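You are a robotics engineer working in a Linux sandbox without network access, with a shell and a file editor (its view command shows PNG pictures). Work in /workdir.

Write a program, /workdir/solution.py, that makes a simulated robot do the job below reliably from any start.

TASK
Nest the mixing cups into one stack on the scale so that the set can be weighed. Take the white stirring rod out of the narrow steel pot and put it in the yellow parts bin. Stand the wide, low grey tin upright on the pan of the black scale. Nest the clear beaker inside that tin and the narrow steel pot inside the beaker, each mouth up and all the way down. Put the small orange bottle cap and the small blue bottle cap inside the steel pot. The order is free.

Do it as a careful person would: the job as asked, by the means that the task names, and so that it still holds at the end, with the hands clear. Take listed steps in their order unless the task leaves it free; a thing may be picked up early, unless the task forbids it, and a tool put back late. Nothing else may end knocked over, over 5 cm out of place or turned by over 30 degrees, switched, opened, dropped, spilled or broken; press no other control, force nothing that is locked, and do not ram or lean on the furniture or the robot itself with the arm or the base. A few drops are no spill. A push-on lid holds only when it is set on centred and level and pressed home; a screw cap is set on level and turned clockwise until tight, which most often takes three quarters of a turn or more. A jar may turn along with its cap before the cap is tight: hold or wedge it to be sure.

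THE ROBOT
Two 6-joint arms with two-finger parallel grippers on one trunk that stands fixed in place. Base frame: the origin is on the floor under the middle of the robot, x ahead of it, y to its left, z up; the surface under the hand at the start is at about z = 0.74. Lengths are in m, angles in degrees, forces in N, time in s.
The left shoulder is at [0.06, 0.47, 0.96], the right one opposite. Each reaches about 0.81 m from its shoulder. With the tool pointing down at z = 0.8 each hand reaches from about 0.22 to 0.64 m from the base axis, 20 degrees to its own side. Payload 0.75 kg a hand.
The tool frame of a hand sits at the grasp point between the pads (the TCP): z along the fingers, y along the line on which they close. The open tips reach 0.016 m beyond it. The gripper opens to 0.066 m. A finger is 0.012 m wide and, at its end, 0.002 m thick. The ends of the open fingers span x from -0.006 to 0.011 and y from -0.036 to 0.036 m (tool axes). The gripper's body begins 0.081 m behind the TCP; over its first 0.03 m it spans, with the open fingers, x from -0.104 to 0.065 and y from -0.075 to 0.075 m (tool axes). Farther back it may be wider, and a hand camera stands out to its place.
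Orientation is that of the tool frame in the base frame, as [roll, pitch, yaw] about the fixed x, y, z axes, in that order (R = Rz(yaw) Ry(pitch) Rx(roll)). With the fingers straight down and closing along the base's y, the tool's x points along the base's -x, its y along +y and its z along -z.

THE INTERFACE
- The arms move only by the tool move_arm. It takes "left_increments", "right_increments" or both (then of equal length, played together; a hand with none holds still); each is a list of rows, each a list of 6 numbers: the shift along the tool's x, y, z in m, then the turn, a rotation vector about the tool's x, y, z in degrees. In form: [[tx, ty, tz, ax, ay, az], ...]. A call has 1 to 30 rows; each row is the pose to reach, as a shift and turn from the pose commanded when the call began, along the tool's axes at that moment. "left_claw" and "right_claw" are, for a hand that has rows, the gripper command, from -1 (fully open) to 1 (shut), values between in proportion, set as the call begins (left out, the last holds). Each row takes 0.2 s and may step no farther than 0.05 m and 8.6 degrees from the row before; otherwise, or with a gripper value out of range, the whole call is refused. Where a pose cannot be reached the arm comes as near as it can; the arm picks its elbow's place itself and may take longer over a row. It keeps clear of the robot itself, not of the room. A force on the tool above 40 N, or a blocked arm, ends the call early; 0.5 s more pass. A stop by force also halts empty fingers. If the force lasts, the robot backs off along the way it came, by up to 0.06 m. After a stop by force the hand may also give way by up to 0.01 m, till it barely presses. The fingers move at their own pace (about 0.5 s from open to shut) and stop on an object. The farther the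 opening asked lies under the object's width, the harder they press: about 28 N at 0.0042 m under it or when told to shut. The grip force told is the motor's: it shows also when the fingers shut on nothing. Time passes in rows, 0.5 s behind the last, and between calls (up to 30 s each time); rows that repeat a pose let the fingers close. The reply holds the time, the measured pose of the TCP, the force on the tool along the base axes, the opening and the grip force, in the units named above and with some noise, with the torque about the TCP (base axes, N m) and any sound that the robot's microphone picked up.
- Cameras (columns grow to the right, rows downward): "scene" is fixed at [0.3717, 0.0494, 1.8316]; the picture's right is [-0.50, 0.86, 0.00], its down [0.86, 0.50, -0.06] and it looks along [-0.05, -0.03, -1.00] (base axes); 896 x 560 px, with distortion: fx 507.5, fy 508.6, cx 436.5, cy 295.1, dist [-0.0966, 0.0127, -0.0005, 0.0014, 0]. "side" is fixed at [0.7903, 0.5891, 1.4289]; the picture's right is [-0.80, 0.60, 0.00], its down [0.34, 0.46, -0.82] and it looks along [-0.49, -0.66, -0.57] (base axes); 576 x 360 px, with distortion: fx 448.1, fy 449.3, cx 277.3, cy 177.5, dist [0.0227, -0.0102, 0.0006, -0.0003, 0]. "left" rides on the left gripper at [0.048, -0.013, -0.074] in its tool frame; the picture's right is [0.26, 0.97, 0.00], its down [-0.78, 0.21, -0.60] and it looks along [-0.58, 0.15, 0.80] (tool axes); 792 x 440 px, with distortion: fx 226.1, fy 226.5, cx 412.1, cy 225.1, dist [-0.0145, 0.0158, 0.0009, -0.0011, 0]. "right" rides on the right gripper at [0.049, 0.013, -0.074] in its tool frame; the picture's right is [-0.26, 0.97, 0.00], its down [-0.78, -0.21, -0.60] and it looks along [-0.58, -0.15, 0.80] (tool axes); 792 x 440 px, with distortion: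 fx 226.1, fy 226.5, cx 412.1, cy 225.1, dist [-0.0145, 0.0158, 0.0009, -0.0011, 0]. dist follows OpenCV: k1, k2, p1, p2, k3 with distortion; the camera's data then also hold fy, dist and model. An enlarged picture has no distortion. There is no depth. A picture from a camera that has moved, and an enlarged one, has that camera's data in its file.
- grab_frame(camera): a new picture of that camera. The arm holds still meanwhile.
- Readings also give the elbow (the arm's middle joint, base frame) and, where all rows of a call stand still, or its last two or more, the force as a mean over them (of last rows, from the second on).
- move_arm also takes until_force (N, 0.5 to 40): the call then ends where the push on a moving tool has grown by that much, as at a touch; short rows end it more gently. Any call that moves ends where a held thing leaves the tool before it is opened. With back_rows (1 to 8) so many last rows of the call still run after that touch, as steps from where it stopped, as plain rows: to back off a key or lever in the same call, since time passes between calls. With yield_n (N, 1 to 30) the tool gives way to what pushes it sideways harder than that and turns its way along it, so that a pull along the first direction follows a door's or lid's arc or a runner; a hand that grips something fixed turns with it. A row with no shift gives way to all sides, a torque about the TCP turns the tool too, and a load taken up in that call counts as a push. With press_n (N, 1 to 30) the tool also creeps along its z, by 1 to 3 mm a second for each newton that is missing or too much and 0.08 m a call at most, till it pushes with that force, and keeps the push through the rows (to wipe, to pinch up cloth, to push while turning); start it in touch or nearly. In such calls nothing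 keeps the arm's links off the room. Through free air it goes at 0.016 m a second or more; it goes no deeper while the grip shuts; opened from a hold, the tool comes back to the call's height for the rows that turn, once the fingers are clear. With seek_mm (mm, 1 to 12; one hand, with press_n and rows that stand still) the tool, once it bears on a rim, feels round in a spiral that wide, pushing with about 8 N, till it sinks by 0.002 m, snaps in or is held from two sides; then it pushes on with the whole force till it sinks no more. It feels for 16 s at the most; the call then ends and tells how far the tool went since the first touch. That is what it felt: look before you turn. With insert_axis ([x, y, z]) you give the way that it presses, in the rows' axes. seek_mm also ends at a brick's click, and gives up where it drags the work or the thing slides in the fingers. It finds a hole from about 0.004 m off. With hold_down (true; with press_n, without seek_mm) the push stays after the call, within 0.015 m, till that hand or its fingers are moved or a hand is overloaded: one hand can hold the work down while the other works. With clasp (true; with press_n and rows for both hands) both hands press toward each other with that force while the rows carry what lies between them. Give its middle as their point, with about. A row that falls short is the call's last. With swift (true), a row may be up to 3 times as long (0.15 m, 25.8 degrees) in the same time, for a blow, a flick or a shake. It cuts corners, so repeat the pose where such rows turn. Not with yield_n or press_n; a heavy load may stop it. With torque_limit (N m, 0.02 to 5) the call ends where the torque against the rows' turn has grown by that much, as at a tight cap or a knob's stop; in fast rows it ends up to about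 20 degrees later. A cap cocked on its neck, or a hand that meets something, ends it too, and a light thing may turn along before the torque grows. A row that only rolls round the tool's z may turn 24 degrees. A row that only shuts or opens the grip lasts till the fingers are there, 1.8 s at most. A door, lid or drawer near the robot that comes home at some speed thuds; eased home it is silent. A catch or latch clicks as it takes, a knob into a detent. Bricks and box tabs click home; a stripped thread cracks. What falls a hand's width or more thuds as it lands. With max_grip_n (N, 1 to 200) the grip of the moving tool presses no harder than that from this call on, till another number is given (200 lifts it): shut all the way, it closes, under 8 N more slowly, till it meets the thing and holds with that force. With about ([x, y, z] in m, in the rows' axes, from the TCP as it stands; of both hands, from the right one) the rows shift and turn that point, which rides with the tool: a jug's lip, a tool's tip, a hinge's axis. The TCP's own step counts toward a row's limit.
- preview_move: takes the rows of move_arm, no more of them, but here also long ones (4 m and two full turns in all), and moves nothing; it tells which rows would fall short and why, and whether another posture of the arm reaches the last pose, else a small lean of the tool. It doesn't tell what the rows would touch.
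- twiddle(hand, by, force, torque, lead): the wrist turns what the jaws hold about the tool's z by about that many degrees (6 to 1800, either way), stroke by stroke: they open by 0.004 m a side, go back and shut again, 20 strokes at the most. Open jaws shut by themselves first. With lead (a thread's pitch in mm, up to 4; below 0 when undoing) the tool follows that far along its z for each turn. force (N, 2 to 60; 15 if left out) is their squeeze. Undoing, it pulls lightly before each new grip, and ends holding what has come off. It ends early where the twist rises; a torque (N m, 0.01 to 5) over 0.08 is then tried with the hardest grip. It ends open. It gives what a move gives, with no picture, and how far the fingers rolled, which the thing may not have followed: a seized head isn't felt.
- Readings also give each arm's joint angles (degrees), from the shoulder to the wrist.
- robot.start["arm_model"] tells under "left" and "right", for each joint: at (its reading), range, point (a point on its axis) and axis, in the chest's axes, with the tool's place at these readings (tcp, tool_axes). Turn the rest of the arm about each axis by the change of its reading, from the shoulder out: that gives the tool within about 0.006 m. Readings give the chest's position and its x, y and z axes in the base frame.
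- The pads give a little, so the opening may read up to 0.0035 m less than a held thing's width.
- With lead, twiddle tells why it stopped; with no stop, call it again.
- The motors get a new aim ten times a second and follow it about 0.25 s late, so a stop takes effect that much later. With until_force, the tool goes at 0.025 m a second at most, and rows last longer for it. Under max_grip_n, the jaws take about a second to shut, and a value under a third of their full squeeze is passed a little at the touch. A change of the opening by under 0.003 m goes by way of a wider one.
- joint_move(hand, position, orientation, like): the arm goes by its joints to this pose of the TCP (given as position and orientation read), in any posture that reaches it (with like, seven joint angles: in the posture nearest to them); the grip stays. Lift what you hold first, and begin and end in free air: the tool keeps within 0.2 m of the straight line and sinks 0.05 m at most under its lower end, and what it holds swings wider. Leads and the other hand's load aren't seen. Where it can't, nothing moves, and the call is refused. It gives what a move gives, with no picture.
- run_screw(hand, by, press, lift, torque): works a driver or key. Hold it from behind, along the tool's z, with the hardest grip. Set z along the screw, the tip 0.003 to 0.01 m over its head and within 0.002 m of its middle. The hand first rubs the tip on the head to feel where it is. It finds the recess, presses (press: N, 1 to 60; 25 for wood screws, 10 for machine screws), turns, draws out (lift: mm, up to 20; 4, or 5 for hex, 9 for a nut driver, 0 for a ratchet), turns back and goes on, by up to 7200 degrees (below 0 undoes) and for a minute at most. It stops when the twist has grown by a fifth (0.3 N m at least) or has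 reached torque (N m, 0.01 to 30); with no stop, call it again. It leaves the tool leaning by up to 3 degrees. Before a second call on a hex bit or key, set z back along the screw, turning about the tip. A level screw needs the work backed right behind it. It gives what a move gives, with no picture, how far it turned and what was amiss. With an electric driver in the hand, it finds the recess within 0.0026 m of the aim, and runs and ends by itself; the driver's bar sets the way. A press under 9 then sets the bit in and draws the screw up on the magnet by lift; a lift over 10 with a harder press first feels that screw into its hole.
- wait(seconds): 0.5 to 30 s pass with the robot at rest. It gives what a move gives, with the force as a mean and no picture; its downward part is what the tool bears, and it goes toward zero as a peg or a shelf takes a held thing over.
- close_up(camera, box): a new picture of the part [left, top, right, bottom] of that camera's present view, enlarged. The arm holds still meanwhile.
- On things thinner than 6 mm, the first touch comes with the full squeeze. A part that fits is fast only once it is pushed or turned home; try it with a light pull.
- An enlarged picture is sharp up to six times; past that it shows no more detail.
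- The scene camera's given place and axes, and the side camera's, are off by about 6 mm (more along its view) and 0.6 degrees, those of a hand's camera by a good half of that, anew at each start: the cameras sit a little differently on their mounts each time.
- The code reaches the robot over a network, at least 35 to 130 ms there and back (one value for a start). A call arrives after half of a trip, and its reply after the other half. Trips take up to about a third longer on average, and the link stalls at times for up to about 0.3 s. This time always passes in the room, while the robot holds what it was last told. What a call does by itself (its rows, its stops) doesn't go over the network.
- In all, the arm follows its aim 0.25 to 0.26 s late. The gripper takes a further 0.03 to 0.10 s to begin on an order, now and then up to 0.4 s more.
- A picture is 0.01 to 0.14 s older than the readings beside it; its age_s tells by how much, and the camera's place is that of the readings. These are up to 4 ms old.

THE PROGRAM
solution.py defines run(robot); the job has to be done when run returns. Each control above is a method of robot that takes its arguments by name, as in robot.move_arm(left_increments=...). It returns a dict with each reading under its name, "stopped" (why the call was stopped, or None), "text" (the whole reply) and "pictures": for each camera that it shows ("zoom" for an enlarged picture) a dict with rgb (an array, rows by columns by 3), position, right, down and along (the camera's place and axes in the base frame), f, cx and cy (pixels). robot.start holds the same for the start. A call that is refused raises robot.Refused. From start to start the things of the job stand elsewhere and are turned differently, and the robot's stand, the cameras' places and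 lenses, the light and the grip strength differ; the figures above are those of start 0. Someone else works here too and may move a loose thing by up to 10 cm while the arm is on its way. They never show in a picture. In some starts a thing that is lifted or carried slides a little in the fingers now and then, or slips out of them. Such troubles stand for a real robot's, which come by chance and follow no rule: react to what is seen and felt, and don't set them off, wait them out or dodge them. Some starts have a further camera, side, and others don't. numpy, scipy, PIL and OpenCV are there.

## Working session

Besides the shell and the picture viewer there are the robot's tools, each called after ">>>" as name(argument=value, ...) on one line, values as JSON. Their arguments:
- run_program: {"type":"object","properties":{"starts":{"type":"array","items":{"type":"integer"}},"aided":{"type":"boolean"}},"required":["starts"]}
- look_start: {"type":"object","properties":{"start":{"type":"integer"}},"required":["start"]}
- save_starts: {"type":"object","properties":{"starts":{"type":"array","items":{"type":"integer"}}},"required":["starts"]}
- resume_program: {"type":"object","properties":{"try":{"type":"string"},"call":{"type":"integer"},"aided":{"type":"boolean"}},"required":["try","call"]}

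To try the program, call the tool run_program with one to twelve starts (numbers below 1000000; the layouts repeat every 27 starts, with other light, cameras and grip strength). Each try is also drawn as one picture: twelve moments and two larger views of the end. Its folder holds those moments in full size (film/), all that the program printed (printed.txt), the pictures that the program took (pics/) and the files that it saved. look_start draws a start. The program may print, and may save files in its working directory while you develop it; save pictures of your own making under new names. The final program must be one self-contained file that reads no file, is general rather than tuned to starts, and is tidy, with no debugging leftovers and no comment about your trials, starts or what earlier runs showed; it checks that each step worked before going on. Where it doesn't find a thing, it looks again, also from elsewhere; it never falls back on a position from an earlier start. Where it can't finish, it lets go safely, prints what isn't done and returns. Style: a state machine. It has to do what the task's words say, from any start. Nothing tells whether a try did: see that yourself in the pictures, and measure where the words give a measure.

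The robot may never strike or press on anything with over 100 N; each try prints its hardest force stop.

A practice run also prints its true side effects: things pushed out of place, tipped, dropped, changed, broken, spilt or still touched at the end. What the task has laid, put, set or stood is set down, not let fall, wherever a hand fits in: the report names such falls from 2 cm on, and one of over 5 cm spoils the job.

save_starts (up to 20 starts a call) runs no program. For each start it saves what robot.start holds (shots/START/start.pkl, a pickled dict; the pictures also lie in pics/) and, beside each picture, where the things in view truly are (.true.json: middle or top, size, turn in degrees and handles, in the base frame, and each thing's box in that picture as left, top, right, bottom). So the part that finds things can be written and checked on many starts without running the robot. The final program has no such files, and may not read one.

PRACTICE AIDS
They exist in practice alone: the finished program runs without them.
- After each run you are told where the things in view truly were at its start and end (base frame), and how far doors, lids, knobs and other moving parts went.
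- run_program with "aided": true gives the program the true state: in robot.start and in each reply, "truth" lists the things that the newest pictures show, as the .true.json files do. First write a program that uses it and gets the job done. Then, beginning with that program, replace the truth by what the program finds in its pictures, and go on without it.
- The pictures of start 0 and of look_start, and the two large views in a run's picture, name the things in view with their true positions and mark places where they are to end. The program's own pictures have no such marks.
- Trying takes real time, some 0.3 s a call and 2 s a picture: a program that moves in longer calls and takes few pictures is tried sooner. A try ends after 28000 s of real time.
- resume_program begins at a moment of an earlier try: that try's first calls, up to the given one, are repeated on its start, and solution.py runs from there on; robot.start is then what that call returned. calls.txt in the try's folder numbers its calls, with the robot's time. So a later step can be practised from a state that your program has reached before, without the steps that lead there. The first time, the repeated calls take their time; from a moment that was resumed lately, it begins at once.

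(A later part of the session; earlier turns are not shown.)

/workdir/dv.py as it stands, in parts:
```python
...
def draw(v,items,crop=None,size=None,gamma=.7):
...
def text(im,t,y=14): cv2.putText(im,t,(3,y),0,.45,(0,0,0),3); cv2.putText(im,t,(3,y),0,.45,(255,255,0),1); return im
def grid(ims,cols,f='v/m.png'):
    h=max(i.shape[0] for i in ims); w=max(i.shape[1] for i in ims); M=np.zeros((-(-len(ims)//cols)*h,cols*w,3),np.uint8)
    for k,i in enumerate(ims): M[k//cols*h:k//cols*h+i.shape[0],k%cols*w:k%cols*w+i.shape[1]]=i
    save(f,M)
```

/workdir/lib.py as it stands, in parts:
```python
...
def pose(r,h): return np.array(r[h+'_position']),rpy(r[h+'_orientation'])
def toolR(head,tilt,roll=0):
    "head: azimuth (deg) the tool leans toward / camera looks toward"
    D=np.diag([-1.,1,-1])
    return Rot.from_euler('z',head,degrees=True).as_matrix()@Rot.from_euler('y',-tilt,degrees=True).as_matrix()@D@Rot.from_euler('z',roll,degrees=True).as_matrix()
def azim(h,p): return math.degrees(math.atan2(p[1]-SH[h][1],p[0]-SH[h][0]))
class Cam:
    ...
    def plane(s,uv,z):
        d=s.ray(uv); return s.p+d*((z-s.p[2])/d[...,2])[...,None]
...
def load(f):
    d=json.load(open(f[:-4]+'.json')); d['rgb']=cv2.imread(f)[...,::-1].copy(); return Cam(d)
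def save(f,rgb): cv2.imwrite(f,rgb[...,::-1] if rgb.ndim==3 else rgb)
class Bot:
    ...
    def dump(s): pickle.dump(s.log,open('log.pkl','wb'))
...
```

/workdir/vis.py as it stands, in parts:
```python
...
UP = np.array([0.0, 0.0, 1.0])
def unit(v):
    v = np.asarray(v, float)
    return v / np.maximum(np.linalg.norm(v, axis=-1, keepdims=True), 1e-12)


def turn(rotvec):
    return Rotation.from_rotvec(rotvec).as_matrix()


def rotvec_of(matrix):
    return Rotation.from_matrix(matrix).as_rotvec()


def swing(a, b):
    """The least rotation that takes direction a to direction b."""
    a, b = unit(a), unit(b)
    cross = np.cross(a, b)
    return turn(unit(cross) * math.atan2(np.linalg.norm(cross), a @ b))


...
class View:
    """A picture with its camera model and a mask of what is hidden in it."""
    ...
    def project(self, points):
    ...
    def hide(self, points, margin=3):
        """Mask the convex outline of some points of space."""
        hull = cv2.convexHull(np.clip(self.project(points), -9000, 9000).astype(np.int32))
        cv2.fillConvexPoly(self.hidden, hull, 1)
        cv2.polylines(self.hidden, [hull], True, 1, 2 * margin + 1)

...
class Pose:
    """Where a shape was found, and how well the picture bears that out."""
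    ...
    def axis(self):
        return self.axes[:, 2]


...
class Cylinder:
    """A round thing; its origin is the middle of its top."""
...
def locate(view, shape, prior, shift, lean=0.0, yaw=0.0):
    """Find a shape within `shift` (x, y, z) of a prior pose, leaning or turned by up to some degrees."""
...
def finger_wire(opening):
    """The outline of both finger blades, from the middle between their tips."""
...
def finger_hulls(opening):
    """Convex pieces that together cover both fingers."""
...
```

>>> run_program(starts=[2], aided=true)

```text
start 2: the program ran to its end; ended at 101 s after 98 calls; force stops 0; side effects: none; picture: runs/006_start2/film.png
truly, at the start (base frame, m): stirring rod middle [0.35, 0.14, 0.816], turned -90.0 degrees; repair kit bin middle [0.502, 0.235, 0.802], turned -17.0 degrees; scrap tin middle [0.459, -0.296, 0.77], turned 137.0 degrees; bench scale pan top [0.518, -0.031, 0.758], turned -90.0 degrees; lab beaker middle [0.537, -0.182, 0.787], turned -4.0 degrees; stirrer pot middle [0.35, 0.159, 0.78], turned -90.0 degrees; lid middle [0.33, 0.039, 0.748], turned -90.0 degrees; lid middle [0.33, -0.091, 0.748], turned -90.0 degrees; bench scale tare button middle [0.414, -0.086, 0.759], slid to -0.0 (shut 0.0, open 0.002); bench scale middle [0.5, -0.031, 0.749], turned -90.0 degrees; barcode scanner middle [0.69, 0.259, 0.836], turned 90.0 degrees
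truly, at the end (base frame, m): stirring rod middle [0.35, 0.14, 0.816], turned -90.0 degrees; repair kit bin middle [0.502, 0.235, 0.802], turned -17.0 degrees; scrap tin middle [0.459, -0.296, 0.77], turned 137.0 degrees; bench scale pan top [0.518, -0.031, 0.758], turned -90.0 degrees; lab beaker middle [0.537, -0.182, 0.787], turned -4.0 degrees; stirrer pot middle [0.35, 0.159, 0.78], turned -90.0 degrees; lid middle [0.33, 0.039, 0.748], turned -90.0 degrees; lid middle [0.33, -0.091, 0.748], turned -90.0 degrees; bore gauge middle [0.68, -0.211, 0.91], turned -90.0 degrees; bench scale tare button middle [0.414, -0.086, 0.759], slid to -0.0 (shut 0.0, open 0.002); bench scale middle [0.5, -0.031, 0.749], turned -90.0 degrees; ink pad middle [0.71, 0.029, 0.748], turned -90.0 degrees; stator middle [0.5, -0.55, 0.907], turned 95.0 degrees; earth lead middle [0.756, -0.418, 0.75]; pad of route cards middle [0.37, 0.5, 0.745], turned -90.0 degrees; earthing finger middle [0.621, -0.55, 0.809], slid to 0.006 (shut 0.0, open 0.012)
truly, parts that move: bench scale tare button slides from 0 (shut) to 2 (open) mm: -0 at the start, -0 to -0 on the way, -0 at the end; index button slides from 0 (shut) to 4 (open) mm: -0 at the start, -0 to -0 on the way, -0 at the end; earthing finger slides from 0 (shut) to 12 (open) mm: 6 at the start, 6 to 6 on the way, 6 at the end
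0.2] [-0.9  1.3 -0.1] [7.96, 4.3, 2.45] [31.0, 26.0, 0.0, 90.2, -0.1, 43.4, 0.0]
[-1.  0.  0.] meas-cmd [ -1.3  -1.5 -11.9] creep [-0.2  0.  -0.1] [-0.9  1.3 -0.1] [7.58, 3.83, 1.49] [31.2, 26.0, 0.0, 90.3, -0.2, 43.3, 0.3]
[-1.  0.  0.] meas-cmd [ -2.   -2.1 -13.7] creep [-0.2 -0.1 -0.2] [-1.   1.5 -0.1] [9.28, 4.71, 1.12] [31.2, 26.0, 0.0, 90.7, -0.2, 43.2, 0.3]
[0. 2. 0.] meas-cmd [ -2.5  -2.9 -13.4] creep [0.2 0.2 0.2] [-1.   1.5 -0.2] [-4.98, -4.29, -2.12] [31.4, 26.0, 0.0, 90.6, -0.3, 43.2, 0.5]
[0. 2. 0.] meas-cmd [ -3.2  -2.7 -12.7] creep [0.2 0.2 0.2] [-1.   1.4 -0.2] [-5.91, -4.67, -1.3] [31.7, 26.0, 0.0, 90.6, -0.4, 43.2, 0.9]
[0. 2. 0.] meas-cmd [ -3.7  -3.2 -12.6] creep [0.1 0.2 0.2] [-0.9  1.3 -0.2] [-6.09, -5.1, -0.85] [31.9, 26.0, 0.0, 90.5, -0.5, 43.2, 1.2]
[0. 2. 0.] meas-cmd [ -3.3  -2.5 -10.9] creep [0.2 0.2 0.3] [-0.8  1.2 -0.1] [-10.1, -7.21, -1.55] [32.2, 26.0, 0.0, 90.2, -0.7, 43.2, 1.5]
[ 0. -2.  0.] meas-cmd [ -3.1  -0.4 -10.7] creep [0.1 0.  0.1] [-0.8  1.2 -0.1] [-5.74, -3.26, -0.05] [32.2, 26.0, 0.0, 90.1, -0.7, 43.3, 1.5]
[ 0. -2.  0.] meas-cmd [ -2.5   0.4 -10.7] creep [ 0.  -0.1 -0.1] [-0.9  1.1  0.1] [-0.38, 0.93, 0.78] [32.0, 26.0, 0.0, 90.1, -0.7, 43.2, 1.1]
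[ 0. -2.  0.] meas-cmd [ -2.5   0.7 -11.8] creep [-0.1 -0.2 -0.1] [-0.9  1.2  0.1] [3.61, 3.4, 1.07] [31.8, 26.0, 0.0, 90.3, -0.6, 43.2, 0.9]
[ 0. -2.  0.] meas-cmd [ -1.8   0.6 -12.5] creep [-0.1 -0.2 -0.2] [-1.   1.3  0.1] [7.22, 5.59, 1.83] [31.6, 26.0, 0.0, 90.4, -0.4, 43.2, 0.6]
[ 0. -2.  0.] meas-cmd [ -2.9  -0.3 -14.8] creep [-0.1 -0.2 -0.1] [-1.1  1.5  0.1] [9.38, 7.21, 0.67] [31.3, 26.0, 0.0, 90.9, -0.3, 43.1, 0.2]
[ 0. -2.  0.] meas-cmd [ -2.9  -1.2 -16.2] creep [-0.1 -0.1  0. ] [-1.2  1.7  0.1] [9.62, 6.91, -0.05] [31.0, 26.0, 0.0, 91.2, -0.2, 42.9, -0.2]
[ 0.  0. -2.] meas-cmd [ -2.2  -0.9 -14. ] creep [-0.1 -0.2 -0.1] [-1.1  1.4  0.1] [8.05, 5.58, 1.07] [31.0, 25.9, 0.0, 91.3, -0.2, 42.6, -0.2]
[ 0.  0. -2.] meas-cmd [ -2.1  -0.9 -12.1] creep [-0.1 -0.1 -0.1] [-1.   1.4  0.1] [6.63, 4.24, 0.93] [31.0, 25.9, 0.0, 91.4, -0.2, 42.5, -0.2]
[ 0.  0. -2.] meas-cmd [ -2.2  -1.  -11.4] creep [-0.1 -0.1 -0.2] [-0.9  1.2  0. ] [7.15, 4.91, 2.06] [31.0, 25.9, 0.0, 91.7, -0.2, 41.9, -0.2]
[ 0.  0. -2.] meas-cmd [ -2.6  -1.3 -10.8] creep [-0.2 -0.1 -0.3] [-0.9  1.2  0. ] [6.8, 4.0, 2.24] [31.0, 25.9, 0.0, 92.0, -0.2, 41.6, -0.2]
[ 0.  0. -2.] meas-cmd [-2.5 -1.2 -9. ] creep [-0.4 -0.2 -0.1] [-0.8  0.9  0. ] [5.46, 3.85, 3.35] [31.0, 25.9, 0.0, 92.2, -0.2, 41.2, -0.2]
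```

```bash
cd /workdir; sed -n 2,26p runs/006_start2/printed.txt | cut -c1-170; cat > t5.py <<'E'
from dv import *
L=pickle.load(open('runs/006_start2/log.pkl','rb'))
B=Cylinder([(.0355,-.001),(.0337,-.001)],(.035,.035),.095,.2)
e=L[0]; v=View(e['pic']); p,R=pose(e['read'],'right'); tip=p+R@[.0025,0,.016]; v.place=tip-R@np.array([-45.5,-12.5,92])/1000
f=locate(v,finger_wire(.066),Pose(tip,R),[.01,.01,.01]); off=R.T@(f.centre-v.place); print(off,f.support,f.seen)
ims=[draw(v,[(finger_wire(.066),f)])]
for e in L:
    v=View(e['pic']); p,R=pose(e['read'],'right'); tip=p+R@[.0025,0,.016]; v.place=tip-R@off
    for H in finger_hulls(.066): v.hide(tip+H@R.T)
    c=np.array([.539,-.182,.835]); f=locate(v,B,Pose(c),[.03,.03,.02],lean=6)
    print('raw',((f.centre-c)*1000).round(1),'axis',np.degrees(f.axis[:2]).round(1),'sup %.2f seen %.2f'%(f.support,f.seen))
ims.append(draw(v,[(B,f)])); grid(ims,2)
E
python3 t5.py
```

```text
[0. 0. 0.] meas-cmd [-2.4 -3.4 -6.8] creep [0.2 0.2 0.1] [-0.4  0.7 -0. ] [-11.56, -7.89, 0.22] [30.9, 23.6, 0.0, 89.2, 0.1, 46.1, -0.3]
[  0.   0. -10.] meas-cmd [-0.8 -2.1 -3.7] creep [-0.2  0.  -0.5] [-0.4  0.6 -0.1] [2.1, 0.42, 5.79] [31.0, 24.4, 0.0, 89.4, -0.1, 44.9, -0.1]
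[  0.   0. -10.] meas-cmd [-1.2 -1.7 -2.7] creep [-0.3  0.  -0.5] [-0.4  0.5 -0.1] [2.03, 0.09, 5.95] [31.1, 25.1, 0.0, 90.1, -0.1, 43.5, 0.0]
[ 0.  0. 10.] meas-cmd [ -3.4  -2.7 -13.8] creep [0.2 0.2 0.3] [-0.9  1.3 -0.1] [-8.03, -5.67, -2.92] [31.1, 25.2, 0.0, 90.0, -0.1, 44.4, 0.1]
[ 0.  0. 10.] meas-cmd [ -5.   -3.7 -21.5] creep [0.2 0.1 0.5] [-1.4  2.1 -0.1] [-3.49, -1.86, -6.41] [31.1, 25.1, 0.0, 89.3, -0.1, 46.1, 0.0]
[10.  0.  0.] meas-cmd [-4.2 -1.  -6.6] creep [0.2 0.  0.2] [-0.7  0.8  0.1] [-14.37, -7.55, -1.05] [30.7, 25.1, 0.0, 86.7, 0.0, 47.2, -0.6]
[-20.   0.   0.] meas-cmd [ -1.6  -3.3 -23.1] creep [-0.2  0.1  0.1] [-1.5  2.4 -0.2] [15.79, 8.59, -3.08] [31.6, 24.5, 0.0, 90.7, -0.4, 45.7, 0.7]
[10.  0.  0.] meas-cmd [ -3.8  -1.9 -12.8] creep [0.3 0.1 0.3] [-1.   1.4  0.1] [-8.5, -4.3, -3.61] [31.2, 24.4, 0.0, 88.9, -0.3, 46.4, 0.1]
[ 0. 10.  0.] meas-cmd [-1.9 -2.5 -6.4] creep [0.1 0.3 0.1] [-0.6  0.8 -0.1] [-11.75, -8.67, -0.7] [32.0, 24.8, 0.0, 87.1, -0.6, 47.1, 1.3]
[  0. -20.   0.] meas-cmd [ -2.3   0.  -19.1] creep [-0.1 -0.1  0. ] [-1.4  2.   0.1] [12.91, 8.51, -0.86] [30.3, 24.7, 0.0, 89.5, 0.2, 46.2, -1.1]
[ 0. 10.  0.] meas-cmd [ -1.9  -3.1 -14.1] creep [0.1 0.2 0.3] [-1.   1.4 -0.1] [-8.22, -5.46, -3.75] [31.0, 24.7, 0.0, 88.7, -0.1, 46.4, -0.1]
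[  0.   0. -20.] meas-cmd [-1.5 -2.3 -2.1] creep [-0.2 -0.1 -0.4] [-0.4  0.5 -0.1] [1.97, 0.95, 5.65] [31.0, 25.0, 0.0, 90.3, -0.1, 43.4, 0.0]
[1. 0. 0.] meas-cmd [-3.  -2.6 -5.6] creep [ 0.1  0.  -0.1] [-0.6  0.8 -0.1] [-7.41, -4.37, 2.0] [31.0, 25.4, 0.0, 90.3, -0.1, 43.4, 0.0]
[1. 0. 0.] meas-cmd [-3.6 -2.5 -5.4] creep [0.3 0.  0.1] [-0.6  0.8  0. ] [-12.2, -6.87, -0.18] [31.0, 25.4, 0.0, 90.2, -0.1, 43.4, -0.1]
[1. 0. 0.] meas-cmd [-4.1 -2.3 -5.4] creep [0.2 0.1 0.2] [-0.6  0.8  0. ] [-12.96, -7.13, -0.3] [31.0, 25.4, 0.0, 90.1, -0.1, 43.5, -0.1]
[1. 0. 0.] meas-cmd [-4.  -1.9 -5.3] creep [0.2 0.1 0.1] [-0.6  0.8  0. ] [-13.52, -7.55, -0.32] [31.0, 25.6, 0.0, 89.7, -0.1, 43.7, -0.1]
[1. 0. 0.] meas-cmd [-3.7 -1.3 -5.8] creep [0.2 0.  0. ] [-0.7  0.8  0. ] [-10.52, -5.67, 0.28] [31.0, 25.9, 0.0, 89.4, -0.1, 43.7, -0.2]
[-1.  0.  0.] meas-cmd [-2.6 -1.4 -6. ] creep [ 0.  -0.1 -0.2] [-0.7  0.8  0. ] [-2.6, -1.27, 3.2] [30.9, 26.0, 0.0, 89.4, -0.1, 43.7, -0.2]
[-1.  0.  0.] meas-cmd [-1.7 -1.5 -6.3] creep [-0.1  0.  -0.2] [-0.7  0.8  0. ] [0.11, 0.17, 3.02] [30.9, 26.0, 0.0, 89.4, -0.1, 43.7, -0.2]
[-1.  0.  0.] meas-cmd [-1.2 -1.8 -7.2] creep [-0.2 -0.1 -0.3] [-0.7  0.8  0. ] [4.97, 2.44, 3.91] [31.0, 26.0, 0.0, 89.5, -0.1, 43.7, -0.2]
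[-1.  0.  0.] meas-cmd [-1.9 -2.3 -9.4] creep [-0.2 -0.1 -0.3] [-0.8  1.2 -0.1] [6.82, 3.83, 2.65] [31.0, 26.0, 0.0, 89.9, -0.1, 43.6, 0.0]
[-1.  0.  0.] meas-cmd [-1.3 -2.2 -9.8] creep [-0.2  0.1 -0.2] [-0.8  1.2 -0.1] [6.65, 3.21, 2.4] [31.0, 26.0, 0.0, 89.9, -0.1, 43.5, 0.0]
[-1.  0.  0.] meas-cmd [ -1.3  -2.5 -11.3] creep [-0.1  0.  -0.2] [-0.9  1.3 -0.1] [7.96, 4.3, 2.45] [31.0, 26.0, 0.0, 90.2, -0.1, 43.4, 0.0]
[-1.  0.  0.] meas-cmd [ -1.3  -1.5 -11.9] creep [-0.2  0.  -0.1] [-0.9  1.3 -0.1] [7.58, 3.83, 1.49] [31.2, 26.0, 0.0, 90.3, -0.2, 43.3, 0.3]
[-1.  0.  0.] meas-cmd [ -2.   -2.1 -13.7] creep [-0.2 -0.1 -0.2] [-1.   1.5 -0.1] [9.28, 4.71, 1.12] [31.2, 26.0, 0.0, 90.7, -0.2, 43.2, 0.3]
[-0.04608514 -0.00880144  0.09425299] 0.9513406341210333 0.43
raw [ 2.4  4.  -2.2] axis [-3.4  2.6] sup 0.83 seen 1.00
raw [ 1.9  5.1 -2.3] axis [-4.   2.5] sup 0.81 seen 1.00
raw [ 0.2  5.9 -1.2] axis [-3.6  3. ] sup 0.80 seen 0.89
raw [ 1.3  5.9 -1.9] axis [-3.4  3. ] sup 0.76 seen 0.80
raw [ 1.4  4.8 -1.8] axis [-3.5  3. ] sup 0.80 seen 0.79
raw [ 2.2  4.8 -4. ] axis [-3.6  3.8] sup 0.71 seen 1.00
raw [ 3.4  6.5 -6.1] axis [-3.3  3.9] sup 0.73 seen 0.73
raw [ 2.   4.2 -1.5] axis [-3.6  2.9] sup 0.83 seen 1.00
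raw [ 2.4  4.1 -1.3] axis [-3.5  2.7] sup 0.82 seen 1.00
raw [ 1.   4.4 -1.9] axis [-3.6  3.4] sup 0.80 seen 0.85
raw [ 1.6  4.4 -1.9] axis [-3.8  3. ] sup 0.81 seen 1.00
raw [ 1.   5.9 -1.7] axis [-3.7  2.5] sup 0.80 seen 0.89
raw [-1.1  7.7 -1.4] axis [-3.6  3. ] sup 0.76 seen 0.59
```

View /workdir/v/m.png

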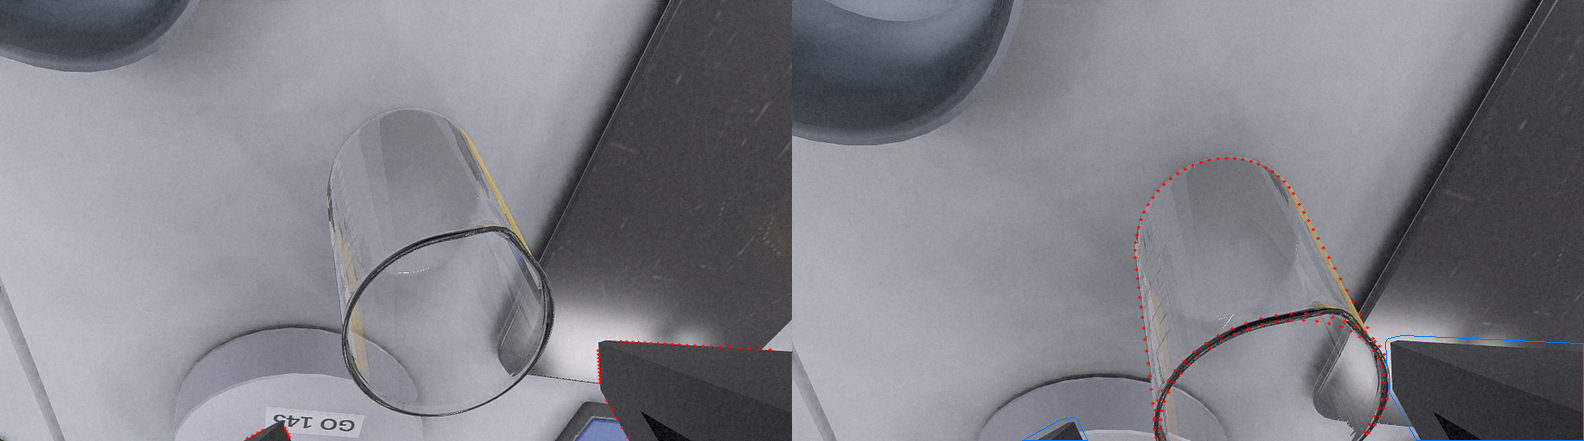

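```bash
cd /workdir; cat > kin.py <<'E'
from vis import *
class Chain:
    """Kinematics of one arm, from the robot's own description of it."""

    def __init__(self, model, chest):
        used = [i for i, (low, high) in enumerate(model["range"]) if high > low]
        self.used = used
        self.rest = np.radians(model["at"])[used]
        self.limits = np.radians(model["range"])[used]
        self.points = np.array(model["point"])[used] + chest
        self.axes = unit(np.array(model["axis"])[used])
        self.tcp = np.array(model["tcp"]) + chest
        u, _, v = np.linalg.svd(np.array(model["tool_axes"]).T)
        self.tool = u @ v
        self.shoulder = self.points[1]

    def forward(self, joints):
        """The TCP's place and axes, the Jacobian there and the joints' places."""
        rotation, shift, points, axes = np.eye(3), np.zeros(3), [], []
        for point, axis, spin in zip(self.points, self.axes, turn(self.axes * (joints - self.rest)[:, None])):
            points.append(rotation @ point + shift)
            axes.append(rotation @ axis)
            shift = shift + rotation @ (point - spin @ point)
            rotation = rotation @ spin
        place = rotation @ self.tcp + shift
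        return place, rotation @ self.tool, np.c_[np.cross(axes, place - np.array(points)), axes].T, np.array(points)

    def inverse(self, place, axes, joints):
        """Joint angles for a pose, from a guess nearby, and what is left of the way."""
        for _ in range(40):
            at, turned, jacobian, _ = self.forward(joints)
            miss = np.r_[place - at, 0.2 * rotvec_of(axes @ turned.T)]
            if np.linalg.norm(miss) < 1e-6:
                break
            jacobian[3:] *= 0.2
            step = np.linalg.solve(jacobian.T @ jacobian + 1e-5 * np.eye(6), jacobian.T @ miss)
            joints = np.clip(joints + step * min(1, 0.4 / np.abs(step).max()), *self.limits.T)
        return joints, float(np.linalg.norm(miss))
E
cat > t6.py <<'E'
from kin import *
from lib import *
import re
d=pickle.load(open('shots/2/start.pkl','rb')); ch=Chain(d['arm_model']['right'],np.array(d['chest position']))
print(np.abs(ch.tool-pose(d,'right')[1]).max(), ch.tcp-pose(d,'right')[0])
c=np.array([.537,-.182,.835]); R=toolR(azim('right',c),22); cmd=c+toolR(azim('right',c),0)[:,0]*.03+[0,0,.08]; prev=None
np.set_printoptions(suppress=True,linewidth=200)
for l in open('runs/006_start2/printed.txt'):
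    if 'meas-cmd' not in l: continue
    g=[np.array([float(x) for x in re.split('[ ,]+',t.strip())]) for t in re.findall(r'\[([^\]]*)\]',l)]
    cmd=cmd+g[0]/1000; p=cmd+g[1]/1000; Q=turn(np.radians(g[3]))@R; q0=np.radians(g[5])[ch.used]
    qc,_=ch.inverse(cmd,R,q0); qm,_=ch.inverse(p,Q,q0); J=ch.forward(qm)[2]
    print(g[0],'lag',np.degrees(qc-qm).round(2),'moved',np.degrees(qm-(prev if prev is not None else qm)).round(2),'ikdiff',np.degrees(qm-q0).round(1)[:3]); prev=qm
E
python3 t6.py
```

```text
0.00037185812462435866 [ 0.     -0.0001  0.0003]
[0. 0. 0.] lag [ 0.22 -0.21 -0.85 -0.14  0.25  0.29] moved [0. 0. 0. 0. 0. 0.] ikdiff [-0.  0.  0.]
[  0.   0. -10.] lag [ 0.15 -0.31 -0.06  0.02 -0.34  0.04] moved [ 0.07  0.84  0.08 -0.16 -1.    0.25] ikdiff [-0.   0.1 -0.1]
[  0.   0. -10.] lag [ 0.05 -0.18 -0.1   0.14 -0.36 -0.11] moved [ 0.09  0.65  0.83 -0.12 -1.57  0.15] ikdiff [-0.  0.  0.]
[ 0.  0. 10.] lag [ 0.01 -1.07 -0.7   0.18  0.19 -0.17] moved [ 0.04  0.11 -0.2  -0.04  1.03  0.06] ikdiff [ 0.   0.  -0.1]
[ 0.  0. 10.] lag [ 0.01 -1.74 -0.95  0.19  0.17 -0.18] moved [ 0.   -0.07 -0.61 -0.01  1.62  0.  ] ikdiff [0.  0.1 0. ]
[10.  0.  0.] lag [-0.22 -0.24 -0.69  0.31 -0.12 -0.25] moved [-0.41  0.04 -2.79  0.21  1.28 -0.74] ikdiff [-0.   0.1 -0.2]
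[-20.   0.   0.] lag [ 0.21 -2.59  0.12  0.01 -0.36  0.01] moved [ 0.87 -0.71  4.16 -0.38 -1.67  1.42] ikdiff [-0. -0.  0.]
[10.  0.  0.] lag [-0.08 -1.02 -0.53  0.16 -0.16 -0.05] moved [-0.37 -0.06 -1.79  0.2   0.73 -0.81] ikdiff [-0.  0.  0.]
[ 0. 10.  0.] lag [ 0.09 -0.42 -0.37  0.11 -0.21 -0.05] moved [ 0.9   0.34 -1.7  -0.5   0.65  1.38] ikdiff [ 0.1 -0.   0.1]
[  0. -20.   0.] lag [-0.22 -2.26  0.35  0.33 -0.52 -0.27] moved [-1.86 -0.    2.28  0.9  -0.84 -2.57] ikdiff [-0.1  0.1 -0. ]
[ 0. 10.  0.] lag [ 0.14 -1.3  -0.34  0.15 -0.07 -0.02] moved [ 0.74 -0.06 -0.77 -0.4   0.11  1.17] ikdiff [-0.  0.  0.]
[  0.   0. -20.] lag [ 0.1  -0.03 -0.22  0.11 -0.39 -0.05] moved [ 0.04  0.25  1.54  0.04 -2.87  0.03] ikdiff [ 0. -0. -0.]
[1. 0. 0.] lag [ 0.03 -0.23 -0.52  0.18 -0.24 -0.16] moved [ 0.01  0.35  0.06 -0.03 -0.05  0.02] ikdiff [ 0.  -0.1  0. ]
[1. 0. 0.] lag [-0.01 -0.14 -0.64  0.14 -0.22 -0.07] moved [-0.03  0.05 -0.13  0.07  0.08 -0.17] ikdiff [-0. -0. -0.]
[1. 0. 0.] lag [-0.06 -0.08 -0.74  0.17 -0.18 -0.14] moved [-0.01  0.09 -0.15  0.01  0.06 -0.01] ikdiff [-0.   0.1 -0.1]
[1. 0. 0.] lag [-0.1  -0.12 -0.65  0.19 -0.23 -0.19] moved [-0.03  0.19 -0.34  0.01  0.15 -0.04] ikdiff [-0.   0.1  0. ]
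[1. 0. 0.] lag [-0.18 -0.28 -0.47  0.35 -0.3  -0.35] moved [ 0.02  0.31 -0.43 -0.12  0.17  0.07] ikdiff [-0.   0.1 -0.1]
[-1.  0.  0.] lag [-0.09 -0.45 -0.22  0.31 -0.37 -0.24] moved [-0.02  0.02  0.    0.01 -0.03 -0.02] ikdiff [ 0.  -0.  -0.1]
[-1.  0.  0.] lag [-0.03 -0.6  -0.03  0.27 -0.41 -0.15] moved [-0.    0.    0.06  0.   -0.06 -0.01] ikdiff [ 0.  -0.  -0.1]
[-1.  0.  0.] lag [ 0.04 -0.73 -0.02  0.23 -0.3  -0.06] moved [-0.   -0.03  0.24 -0.   -0.21  0.  ] ikdiff [-0.1 -0.   0.1]
[-1.  0.  0.] lag [ 0.08 -0.94 -0.02  0.1  -0.48 -0.07] moved [0.02 0.07 0.25 0.1  0.08 0.09] ikdiff [-0.   0.  -0.1]
[-1.  0.  0.] lag [ 0.11 -1.07  0.11  0.08 -0.48 -0.03] moved [ 0.04 -0.02  0.11 -0.02 -0.1   0.05] ikdiff [0. 0. 0.]
[-1.  0.  0.] lag [ 0.13 -1.24  0.1   0.12 -0.44 -0.02] moved [ 0.05  0.02  0.26 -0.07 -0.14  0.08] ikdiff [ 0.1  0.  -0. ]
[-1.  0.  0.] lag [ 0.02 -1.38  0.21  0.17 -0.41 -0.16] moved [ 0.17 -0.01  0.14 -0.09 -0.13  0.23] ikdiff [0. 0. 0.]
[-1.  0.  0.] lag [ 0.05 -1.48  0.05  0.13 -0.37 -0.11] moved [ 0.04 -0.05  0.41  0.   -0.14  0.04] ikdiff [ 0.1 -0.   0. ]
[0. 2. 0.] lag [ 0.09 -1.31 -0.17  0.15 -0.32 -0.19] moved [ 0.18  0.01 -0.08 -0.14  0.07  0.36] ikdiff [ 0.  -0.   0.1]
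[0. 2. 0.] lag [-0.   -1.12 -0.35  0.26 -0.24 -0.33] moved [ 0.3  -0.   -0.12 -0.22  0.04  0.43] ikdiff [ 0.  -0.  -0.1]
[0. 2. 0.] lag [ 0.03 -0.93 -0.69  0.19  0.04 -0.27] moved [ 0.18 -0.01  0.03 -0.05 -0.16  0.22] ikdiff [ 0.  -0.   0.1]
[0. 2. 0.] lag [ 0.01 -0.84 -0.51  0.1  -0.09 -0.14] moved [ 0.23  0.1  -0.49 -0.02  0.26  0.15] ikdiff [-0.   0.1 -0.1]
[ 0. -2.  0.] lag [-0.2  -1.05 -0.12  0.21 -0.28 -0.41] moved [-0.    0.02 -0.08  0.    0.06 -0.  ] ikdiff [-0.   0.1 -0.1]
[ 0. -2.  0.] lag [-0.27 -1.19  0.11  0.34 -0.33 -0.33] moved [-0.14 -0.04  0.07 -0.01 -0.07 -0.36] ikdiff [ 0.  0. -0.]
[ 0. -2.  0.] lag [-0.28 -1.35  0.16  0.28 -0.31 -0.32] moved [-0.2  -0.02  0.25  0.17 -0.14 -0.3 ] ikdiff [0. 0. 0.]
[ 0. -2.  0.] lag [-0.24 -1.57  0.41  0.31 -0.47 -0.29] moved [-0.26  0.04  0.05  0.09  0.05 -0.32] ikdiff [-0.   0.1 -0. ]
[ 0. -2.  0.] lag [-0.21 -1.63  0.07  0.28 -0.29 -0.25] moved [-0.25 -0.12  0.64  0.15 -0.29 -0.33] ikdiff [ 0.  -0.1  0.1]
[ 0. -2.  0.] lag [-0.11 -1.77  0.06  0.22 -0.37 -0.11] moved [-0.32 -0.03  0.3   0.19 -0.04 -0.43] ikdiff [-0.  -0.1  0.1]
[ 0.  0. -2.] lag [-0.12 -1.58  0.13  0.32 -0.32 -0.18] moved [ 0.02 -0.03  0.08 -0.1  -0.36  0.06] ikdiff [-0.  -0.   0.1]
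[ 0.  0. -2.] lag [-0.08 -1.41  0.24  0.18 -0.55 -0.07] moved [-0.04  0.    0.03  0.14 -0.09 -0.11] ikdiff [-0. -0.  0.]
[ 0.  0. -2.] lag [-0.1  -1.24  0.04  0.27 -0.29 -0.24] moved [ 0.02 -0.01  0.35 -0.09 -0.57  0.17] ikdiff [-0.  -0.   0.1]
[ 0.  0. -2.] lag [-0.09 -1.11 -0.05  0.27 -0.33 -0.23] moved [-0.01  0.04  0.23  0.   -0.27 -0.01] ikdiff [-0.  0.  0.]
[ 0.  0. -2.] lag [-0.13 -0.84 -0.2   0.39 -0.14 -0.33] moved [ 0.03 -0.09  0.29 -0.12 -0.5   0.09] ikdiff [-0.  -0.1  0.1]
```

```bash
cd /workdir; python3 - <<'E'
s=open('kin.py').read()
a=s.index('    def inverse')
s=s[:a]+'''    def inverse(self, place, axes, joints):
        """Joint angles for a pose, from a guess nearby, and what is left of the way.

        A straight wrist leaves the forearm's roll open; it is then kept small.
        """
        unroll = np.diag([0, 0, 0, 3e-5, 0, 0])
        for _ in range(60):
            at, turned, jacobian, _ = self.forward(joints)
            miss = np.r_[place - at, 0.2 * rotvec_of(axes @ turned.T)]
            jacobian[3:] *= 0.2
            step = np.linalg.solve(jacobian.T @ jacobian + unroll + 3e-5 * np.eye(6), jacobian.T @ miss - unroll @ joints)
            if np.abs(step).max() < 2e-5:
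                break
            joints = np.clip(joints + step * min(1, 0.4 / np.abs(step).max()), *self.limits.T)
        return joints, float(np.linalg.norm(miss))


TIP = np.array([0.0025, 0.0, 0.016])
FULL_OPENING = 0.066


def about_up(angle):
    return turn(angle * UP)


def pointing(heading, tilt, roll=0.0):
    """Tool axes: fingers down, swung out by `tilt` degrees toward `heading`, then rolled about themselves."""
    return (about_up(heading) @ turn([0, -math.radians(tilt), 0]) @ np.diag([-1.0, 1, -1])
            @ about_up(math.radians(roll)))


class Blocked(Exception):
    """A move was stopped or fell short."""


class Hand:
    """One arm with its camera. Places are those of the point between the fingertips, in the scene's frame."""

    def __init__(self, link, name):
        self.link, self.name = link, name
        start = link.reading
        self.chain = Chain(start["arm_model"][name], np.array(start["chest position"]))
        self.mount = self.read_axes.T @ View(start["pictures"][name]).axes
        self.eye_to_tip = np.array([-0.0455, 0.0125 if name == "left" else -0.0125, 0.092])
        self.bias, self.skew = np.zeros(3), np.eye(3)
        self.play = np.radians([0.12, 0.9, 0.36, 0.0, 0.24, 0.0])
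        self.sag, self.way = np.zeros(6), np.zeros(6)
        self.aim = self.joints()
        self.goal = self.tip, self.read_axes

    def value(self, key):
        return self.link.reading[f"{self.name}_{key}"]

    @property
    def read_axes(self):
        return Rotation.from_euler("xyz", self.value("orientation"), degrees=True).as_matrix()

    @property
    def axes(self):
        return self.read_axes @ self.skew

    @property
    def tip(self):
        return np.array(self.value("position")) + self.read_axes @ TIP + self.bias

    @property
    def opening(self):
        return self.value("width")

    def joints(self):
        """The joints' angles, made finer with the reading of the tool's pose."""
        joints = np.radians(self.value("joint angles"))[self.chain.used]
        at, turned, jacobian, _ = self.chain.forward(joints)
        miss = np.r_[self.value("position") - at, 0.2 * rotvec_of(self.read_axes @ turned.T)]
        jacobian[3:] *= 0.2
        return joints + np.linalg.solve(jacobian.T @ jacobian + 1e-3 * np.eye(6), jacobian.T @ miss)

    def heading(self, place):
        away = np.asarray(place) - self.bias - self.chain.shoulder
        return math.atan2(away[1], away[0])

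    def posture(self, place, tilt, roll=0.0):
        """Tool axes that lie in the arm's own plane."""
        return pointing(self.heading(place), tilt, roll)

    def solve(self, place, axes, guess):
        return self.chain.inverse(place - self.bias - axes @ TIP, axes, guess)

    def path(self, stops, pace):
        """Joint angles row by row along straight lines through the stops; the tool turns along with the arm."""
        place, axes, joints, rows = self.tip, self.goal[1], self.joints(), []
        axes = about_up(self.heading(place) - self.heading(self.goal[0])) @ axes
        for end, end_axes in stops:
            first, last = about_up(-self.heading(place)) @ axes, about_up(-self.heading(end)) @ end_axes
            spin = rotvec_of(last @ first.T)
            total = np.degrees(np.linalg.norm(spin) + abs(self.heading(end) - self.heading(place)))
            count = max(1, math.ceil(max(np.linalg.norm(end - place) / pace, total / 6)))
            for part in np.arange(1, count + 1) / count:
                at = place + part * (end - place)
                joints, miss = self.solve(at, about_up(self.heading(at)) @ turn(part * spin) @ first, joints)
                if miss > 0.006:
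                    raise Blocked(f"the {self.name} arm does not reach {np.round(at, 3)}")
                rows.append(joints)
            place, axes = end, end_axes
        return rows

    def follow(self, stops, pace=0.03, **options):
        """Move through the stops, leading each joint by its sag and its friction. Tells why it stopped, if it did."""
        before, first_way = self.joints(), self.way.copy()
        last, aims, aim = before, [], self.aim
        for joints in self.path(stops, pace):
            going = np.abs(joints - last) > math.radians(0.04)
            self.way = np.where(going, np.sign(joints - last), self.way)
            aim = np.where(going, joints + self.sag + self.way * self.play, aim)
            last = np.where(going, joints, last)
            aims.append(aim)
        self.goal = stops[-1]
        stopped = None
        while aims and not stopped:
            stopped = self.send(aims, options)
        now = self.joints()
        if stopped or np.abs(self.aim - now).max() > math.radians(5):
            self.goal, self.aim, self.way = (self.tip, self.read_axes), now + self.sag, np.zeros(6)
            return stopped or "fell short"
        went = np.abs(now - before) > math.radians(0.12)
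        if np.abs(last - before).max() < math.radians(6):
            beyond = (now - last) * self.way
            self.play = np.clip(self.play - 0.35 * beyond * (went & (self.way * first_way < 0)), 0, PLAY_LIMIT)
        inside = np.clip(self.sag, self.aim - now - self.play, self.aim - now + self.play)
        self.sag = np.where(went, self.aim - now - self.way * self.play, inside)
        return None

    def send(self, aims, options):
        """Play as many aims as one call takes, and remove them from the list."""
        place, axes, _, _ = self.chain.forward(self.aim)
        rows, last = [], np.zeros(6)
        while aims and len(rows) < 26:
            self.aim = aims.pop(0)
            at, turned, _, _ = self.chain.forward(self.aim)
            row = np.r_[axes.T @ (at - place), np.degrees(rotvec_of(axes.T @ turned))]
            count = math.ceil(max(np.linalg.norm((row - last)[:3]) / 0.048, np.linalg.norm((row - last)[3:]) / 8.3, 0.1))
            rows += [(last + (row - last) * (k + 1) / count).tolist() for k in range(count)]
            last = row
        rows += rows[-1:] * min(2, 30 - len(rows))
        return self.link.call("move_arm", **{f"{self.name}_increments": rows}, **options)["stopped"]

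    def move(self, place, axes=None, pace=0.03, within=None, rounds=4):
        """Go to a pose; with `within`, correct until the reading is that near."""
        place, axes = np.array(place, float), self.goal[1] if axes is None else axes
        for _ in range(rounds):
            stopped = self.follow([(place, axes)], pace)
            if stopped:
                raise Blocked(f"the {self.name} arm stopped: {stopped}")
            if within is None or np.linalg.norm(self.tip - place) < within:
                break

    def grip(self, opening, **options):
        claw = float(np.clip(1 - 2 * opening / FULL_OPENING, -1, 1))
        self.link.call("move_arm", **{f"{self.name}_increments": [[0.0] * 6] * 2, f"{self.name}_claw": claw}, **options)

    def aim_camera(self, view):
        view.axes = self.axes @ self.mount
        view.place = self.tip - self.axes @ self.eye_to_tip
        return view

    def look(self, points=None, masked=True):
        """A picture from the hand's camera, enlarged to some points of space if they are given."""
        lens = self.aim_camera(self.link.lens[self.name])
        view = self.aim_camera(self.link.picture(self.name, None if points is None else lens.project(points)))
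        for hull in finger_hulls(self.opening) if masked else ():
            view.hide(self.tip + hull @ self.axes.T)
        return view

    def anchor(self, view, found, centre):
        """Correct the hand's place and lean so that an upright thing is seen upright at its known centre."""
        level = swing(found.axis, UP)
        shift = centre - self.tip - level @ (found.centre - self.tip)
        self.skew = self.read_axes.T @ level @ self.axes
        self.bias = self.bias + shift
        self.goal = self.goal[0] + shift, self.goal[1]
        self.aim_camera(view)


PLAY_LIMIT = np.radians([0.3, 1.8, 0.8, 0.0, 0.5, 0.0])


class Link:
    """The robot, with its latest reading."""

    def __init__(self, robot):
        self.robot, self.reading = robot, robot.start
        self.lens = {name: View(picture) for name, picture in robot.start["pictures"].items()}

    def call(self, name, **arguments):
        reply = getattr(self.robot, name)(**arguments)
        if "left_position" in reply:
            self.reading = reply
        return reply

    def picture(self, camera, pixels=None):
        """A new picture, enlarged to the box around some pixels if they are given."""
        if pixels is None:
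            return View(self.call("grab_frame", camera=camera)["pictures"][camera])
        size = np.array([self.lens[camera].width, self.lens[camera].height])
        low, high = np.clip(pixels.min(0), 0, size - 60), np.clip(pixels.max(0), 60, size)
        box = [int(v) for v in (*low, *np.maximum(high, low + 60))]
        return View(self.call("close_up", camera=camera, box=box)["pictures"]["zoom"])
'''
open('kin.py','w').write(s)
E
cat > ex.py <<'E'
from kin import *
from dv import draw,text,grid,save
import pickle
np.set_printoptions(suppress=True,precision=1,linewidth=200)
POT=Cylinder([(.031,0),(.0285,0)],(.031,.031),.08,.7); TIN=Cylinder([(.0445,-.001),(.0425,0)],(.044,.041),.06,.7); BEAKER=Cylinder([(.0355,-.001),(.0337,-.001)],(.035,.035),.095,.2)
def T(L,cam='scene'):
    r=L.call('grab_frame',camera=cam); o={}
    for t in r['truth']:
        n=t['name']
        if n in o: n+='2'
        o[n]=t
    return o
def cen(t): return np.array(t.get('centre',t.get('top')))
def cube(c,r): return c+np.array([[x,y,z] for x in(-r,r) for y in(-r,r) for z in(-r,r)])
def calib(h):
    v=h.look(h.tip+np.array([[.015,.045,.005],[.015,-.045,.005],[-.03,.045,-.03],[-.03,-.045,-.03]])@h.axes.T,masked=False)
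    f=locate(v,finger_wire(h.opening),Pose(h.tip,h.axes),[.012]*3); h.eye_to_tip=h.axes.T@(f.centre-v.place); print('calib',h.name,h.eye_to_tip*1000,'%.2f %.2f'%(f.support,f.seen))
N=[0]
def keep(v,items,tag):
    N[0]+=1; save('d%02d_%s.png'%(N[0],tag),text(draw(v,items),tag))
    pickle.dump(dict(view={k:x for k,x in v.__dict__.items() if k!='_cache'},items=[(p.centre,p.axes) for s,p in items],tag=tag),open('d%02d_%s.pkl'%(N[0],tag),'wb'))
def region(shape,c,m=.02):
    a=np.linspace(0,6.28,12); r=shape.radius+m; ring=np.c_[r*np.cos(a),r*np.sin(a),0*a]
    return np.vstack([c+ring,c+ring-shape.height*UP])
def see(h,shape,c,shift=.025,lean=6,tag='see'):
    v=h.look(region(shape,c,min(shift,.02))); f=locate(v,shape,Pose(c),[shift,shift,shift*.7],lean); keep(v,[(shape,f)],tag)
    print(tag,'off',(f.centre-c)*1000,'axis',np.degrees(f.axis[:2]),'sup %.2f seen %.2f'%(f.support,f.seen))
    h.anchor(v,f,c); return f
def mv(h,p,R=None,**k):
    h.move(p,R,**k); print('   mv',h.name,np.round(p*1000),'err',(h.tip-p)*1000,'F',h.value('ft_force'),'q',h.value('joint angles')[3:6],'play',np.degrees(h.play).round(2)[[0,1,2,4]].tolist())
def held(h,shape,c,Q,tag,shift=.008,lean=10):
    "c,Q in tool frame"
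    pr=Pose(h.tip+h.axes@c,h.axes@Q); v=h.look(region(shape,pr.centre)); f=locate(v,shape,pr,[shift]*3,lean); keep(v,[(shape,f)],tag)
    c2=h.axes.T@(f.centre-h.tip); Q2=h.axes.T@f.axes
    print(tag,'in tool',c2*1000,'moved',(c2-c)*1000,'rot',np.degrees(rotvec_of(swing(Q[:,2],Q2[:,2]))),'sup %.2f seen %.2f'%(f.support,f.seen),'w',h.opening,h.value('gripper_force'))
    return c2,Q2
E
cat > solution.py <<'E'
import sys; sys.path.insert(0,'/workdir')
from ex import *
def run(robot):
    L=Link(robot); l,r=Hand(L,'left'),Hand(L,'right')
    for h,p in((l,[.3,.38,1.05]),(r,[.28,-.33,1.08])): mv(h,np.array(p),h.posture(p,0),within=.001); calib(h)
    t=T(L); h=r
    pan=cen(t['bench scale pan']); tilt=25
    for name,shape,top,dest in(('scrap tin',TIN,.8,.758),('lab beaker',BEAKER,.835,.761)):
        h.grip(.036)
        for k in range(3):
            t=T(L); c=cen(t[name]); c[2]=top
            if name=='lab beaker': a=math.radians(t[name]['yaw']); c[:2]+=.002*np.array([math.cos(a),math.sin(a)])
            g=c.copy()
            for i in range(5): g=c+h.posture(g,tilt)[:,1]*(shape.radius-.001)
            R=h.posture(g,tilt); back=pointing(h.heading(g),0)[:,0]
            p=g+back*.04+UP*.07; mv(h,np.r_[p[:2],max(p[2],h.tip[2])],h.posture(p,tilt)); mv(h,p)
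            see(h,shape,c,tag='far')
            p=g+UP*.015; mv(h,p,h.posture(p,tilt),within=.0015)
            f=see(h,shape,c,.008,3,tag='near')
            if np.linalg.norm(cen(T(L,'right')[name])[:2]-cen(t[name])[:2])<.003: break
            mv(h,h.tip+UP*.1); mv(h,np.array([.28,-.33,1.08]))
        p=g-UP*.016-back*.005; mv(h,p,h.posture(p,tilt),within=.0015,pace=.01)
        C,Q=h.axes.T@(c-h.tip),h.axes.T
        C,Q=held(h,shape,C,Q,'straddle',.004,3)
        h.grip(0); C,Q=held(h,shape,C,Q,'shut')
        mv(h,h.tip+UP*.03,pace=.01); C,Q=held(h,shape,C,Q,'lifted'); print(T(L,'right').get(name))
        z=dest+shape.height+(.075 if name=='lab beaker' else .03)
        mv(h,np.r_[h.tip[:2],z+.01])
        c=np.r_[pan[:2],z]; g=c.copy()
        for i in range(5): g=c-h.posture(g,tilt)@h.skew@C
        mv(h,g,h.posture(g,tilt),within=.002); C,Q=held(h,shape,C,Q,'over'); h.look(); L.picture('scene',L.lens['scene'].project(cube(c,.1)))
        tt=T(L,'right').get(name); print(tt)
        c0=pan if name=='scrap tin' else cen(T(L,'right')['scrap tin'])
        g=h.tip+np.r_[(c0-cen(tt))[:2],0]; g[2]+=dest+.008-tt['foot_top_z'][0]; mv(h,np.r_[g[:2],h.tip[2]-.005]); mv(h,g,pace=.01)
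        for i in range(5):
            mv(h,h.tip-UP*.003); C,Q=held(h,shape,C,Q,'down'); tt=T(L,'right').get(name); print(tt['centre'],tt['tilt'],tt['foot_top_z'])
        h.grip(.02); mv(h,h.tip+UP*.06); h.look()
        mv(h,np.array([.3,-.25,1.0]),h.posture([.3,-.25,1],10))
E
```

```text
(no output)
```

>>> run_program(starts=[1], aided=true)

```text
start 1: the program crashed; ended at 28 s after 21 calls; force stops 0; side effects: none; picture: runs/007_start1/film.png
truly, at the start (base frame, m): stirring rod middle [0.35, 0.189, 0.816], turned -90.0 degrees; repair kit bin middle [0.54, 0.268, 0.802], turned 0.0 degrees; scrap tin middle [0.319, -0.25, 0.77], turned 75.0 degrees; bench scale pan top [0.518, 0.018, 0.758], turned -90.0 degrees; lab beaker middle [0.444, -0.222, 0.787], turned -70.0 degrees; stirrer pot middle [0.35, 0.208, 0.78], turned -90.0 degrees; lid middle [0.33, 0.088, 0.748], turned -90.0 degrees; lid middle [0.33, -0.042, 0.748], turned -90.0 degrees; bench scale tare button middle [0.414, -0.037, 0.759], slid to -0.0 (shut 0.0, open 0.002); bench scale middle [0.5, 0.018, 0.749], turned -90.0 degrees
truly, at the end (base frame, m): stirring rod middle [0.35, 0.189, 0.816], turned -90.0 degrees; repair kit bin middle [0.54, 0.268, 0.802], turned 0.0 degrees; scrap tin middle [0.319, -0.25, 0.77], turned 75.0 degrees; bench scale pan top [0.518, 0.018, 0.758], turned -90.0 degrees; lab beaker middle [0.444, -0.222, 0.787], turned -70.0 degrees; stirrer pot middle [0.35, 0.208, 0.78], turned -90.0 degrees; lid middle [0.33, 0.088, 0.748], turned -90.0 degrees; lid middle [0.33, -0.042, 0.748], turned -90.0 degrees; bench scale tare button middle [0.414, -0.037, 0.759], slid to -0.0 (shut 0.0, open 0.002); bench scale middle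 [0.5, 0.018, 0.749], turned -90.0 degrees; pad of route cards middle [0.37, 0.5, 0.745], turned -90.0 degrees; stator middle [0.5, -0.55, 0.907], turned 95.0 degrees; bore gauge middle [0.68, -0.162, 0.91], turned -90.0 degrees; sponge middle [0.4, 0.65, 0.756]; index button middle [0.595, 0.565, 0.818], slid to -0.0 (shut 0.0, open 0.004)
truly, parts that move: bench scale tare button slides from 0 (shut) to 2 (open) mm: -0 at the start, -0 to -0 on the way, -0 at the end; index button slides from 0 (shut) to 4 (open) mm: -0 at the start, -0 to -0 on the way, -0 at the end
   mv left [ 300.  380. 1050.] err [0.6 0.9 0.9] F [9.4, -5.5, 5.6] q [108.5, -0.1, 90.4] play [0.12, 0.82, 0.39, 0.24]
calib left [-50.7   6.5  93.9] 0.76 0.95
   mv right [ 280. -330. 1080.] err [ 0.8 -0.1  0.7] F [7.6, 4.9, 0.8] q [101.5, -0.1, 96.1] play [0.12, 0.72, 0.37, 0.24]
calib right [-43.  -11.1  88.1] 0.95 0.93
   mv right [ 260. -251. 1081.] err [-0.6 -0.9  1.5] F [7.4, 6.6, 8.7] q [113.4, 0.0, 70.3] play [0.12, 0.72, 0.37, 0.24]
   mv right [ 260. -251.  870.] err [-2.8 -1.2 -2.6] F [1.4, 1.6, 9.2] q [146.5, 0.0, 22.9] play [0.12, 0.72, 0.37, 0.24]
far off [ 0.  -6.7 -2.8] axis [ 1.5 -2.3] sup 0.80 seen 0.94
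   mv right [ 287. -221.  815.] err [ 0.   1.  -0.2] F [-8.3, -5.8, 4.9] q [142.6, 1.3, 10.2] play [0.12, 0.72, 0.37, 0.24]
near off [ 1.8 -0.8  2.8] axis [-0. -0.] sup 0.71 seen 0.85
Traceback (most recent call last):
  File "solution.py", line 22, in run
    p=g-UP*.016-back*.005; mv(h,p,h.posture(p,tilt),within=.0015,pace=.01)
                           ~~^^^^^^^^^^^^^^^^^^^^^^^^^^^^^^^^^^^^^^^^^^^^^
  File "/workdir/ex.py", line 30, in mv
    h.move(p,R,**k); print('   mv',h.name,np.round(p*1000),'err',(h.tip-p)*1000,'F',h.value('ft_force'),'q',h.value('joint angles')[3:6],'play',np.degrees(h.play).round(2)[[0,1,2,4]].tolist())
    ~~~~~~^^^^^^^^^
  File "/workdir/kin.py", line 180, in move
    raise Blocked(f"the {self.name} arm stopped: {stopped}")
kin.Blocked: the right arm stopped: fell short
```

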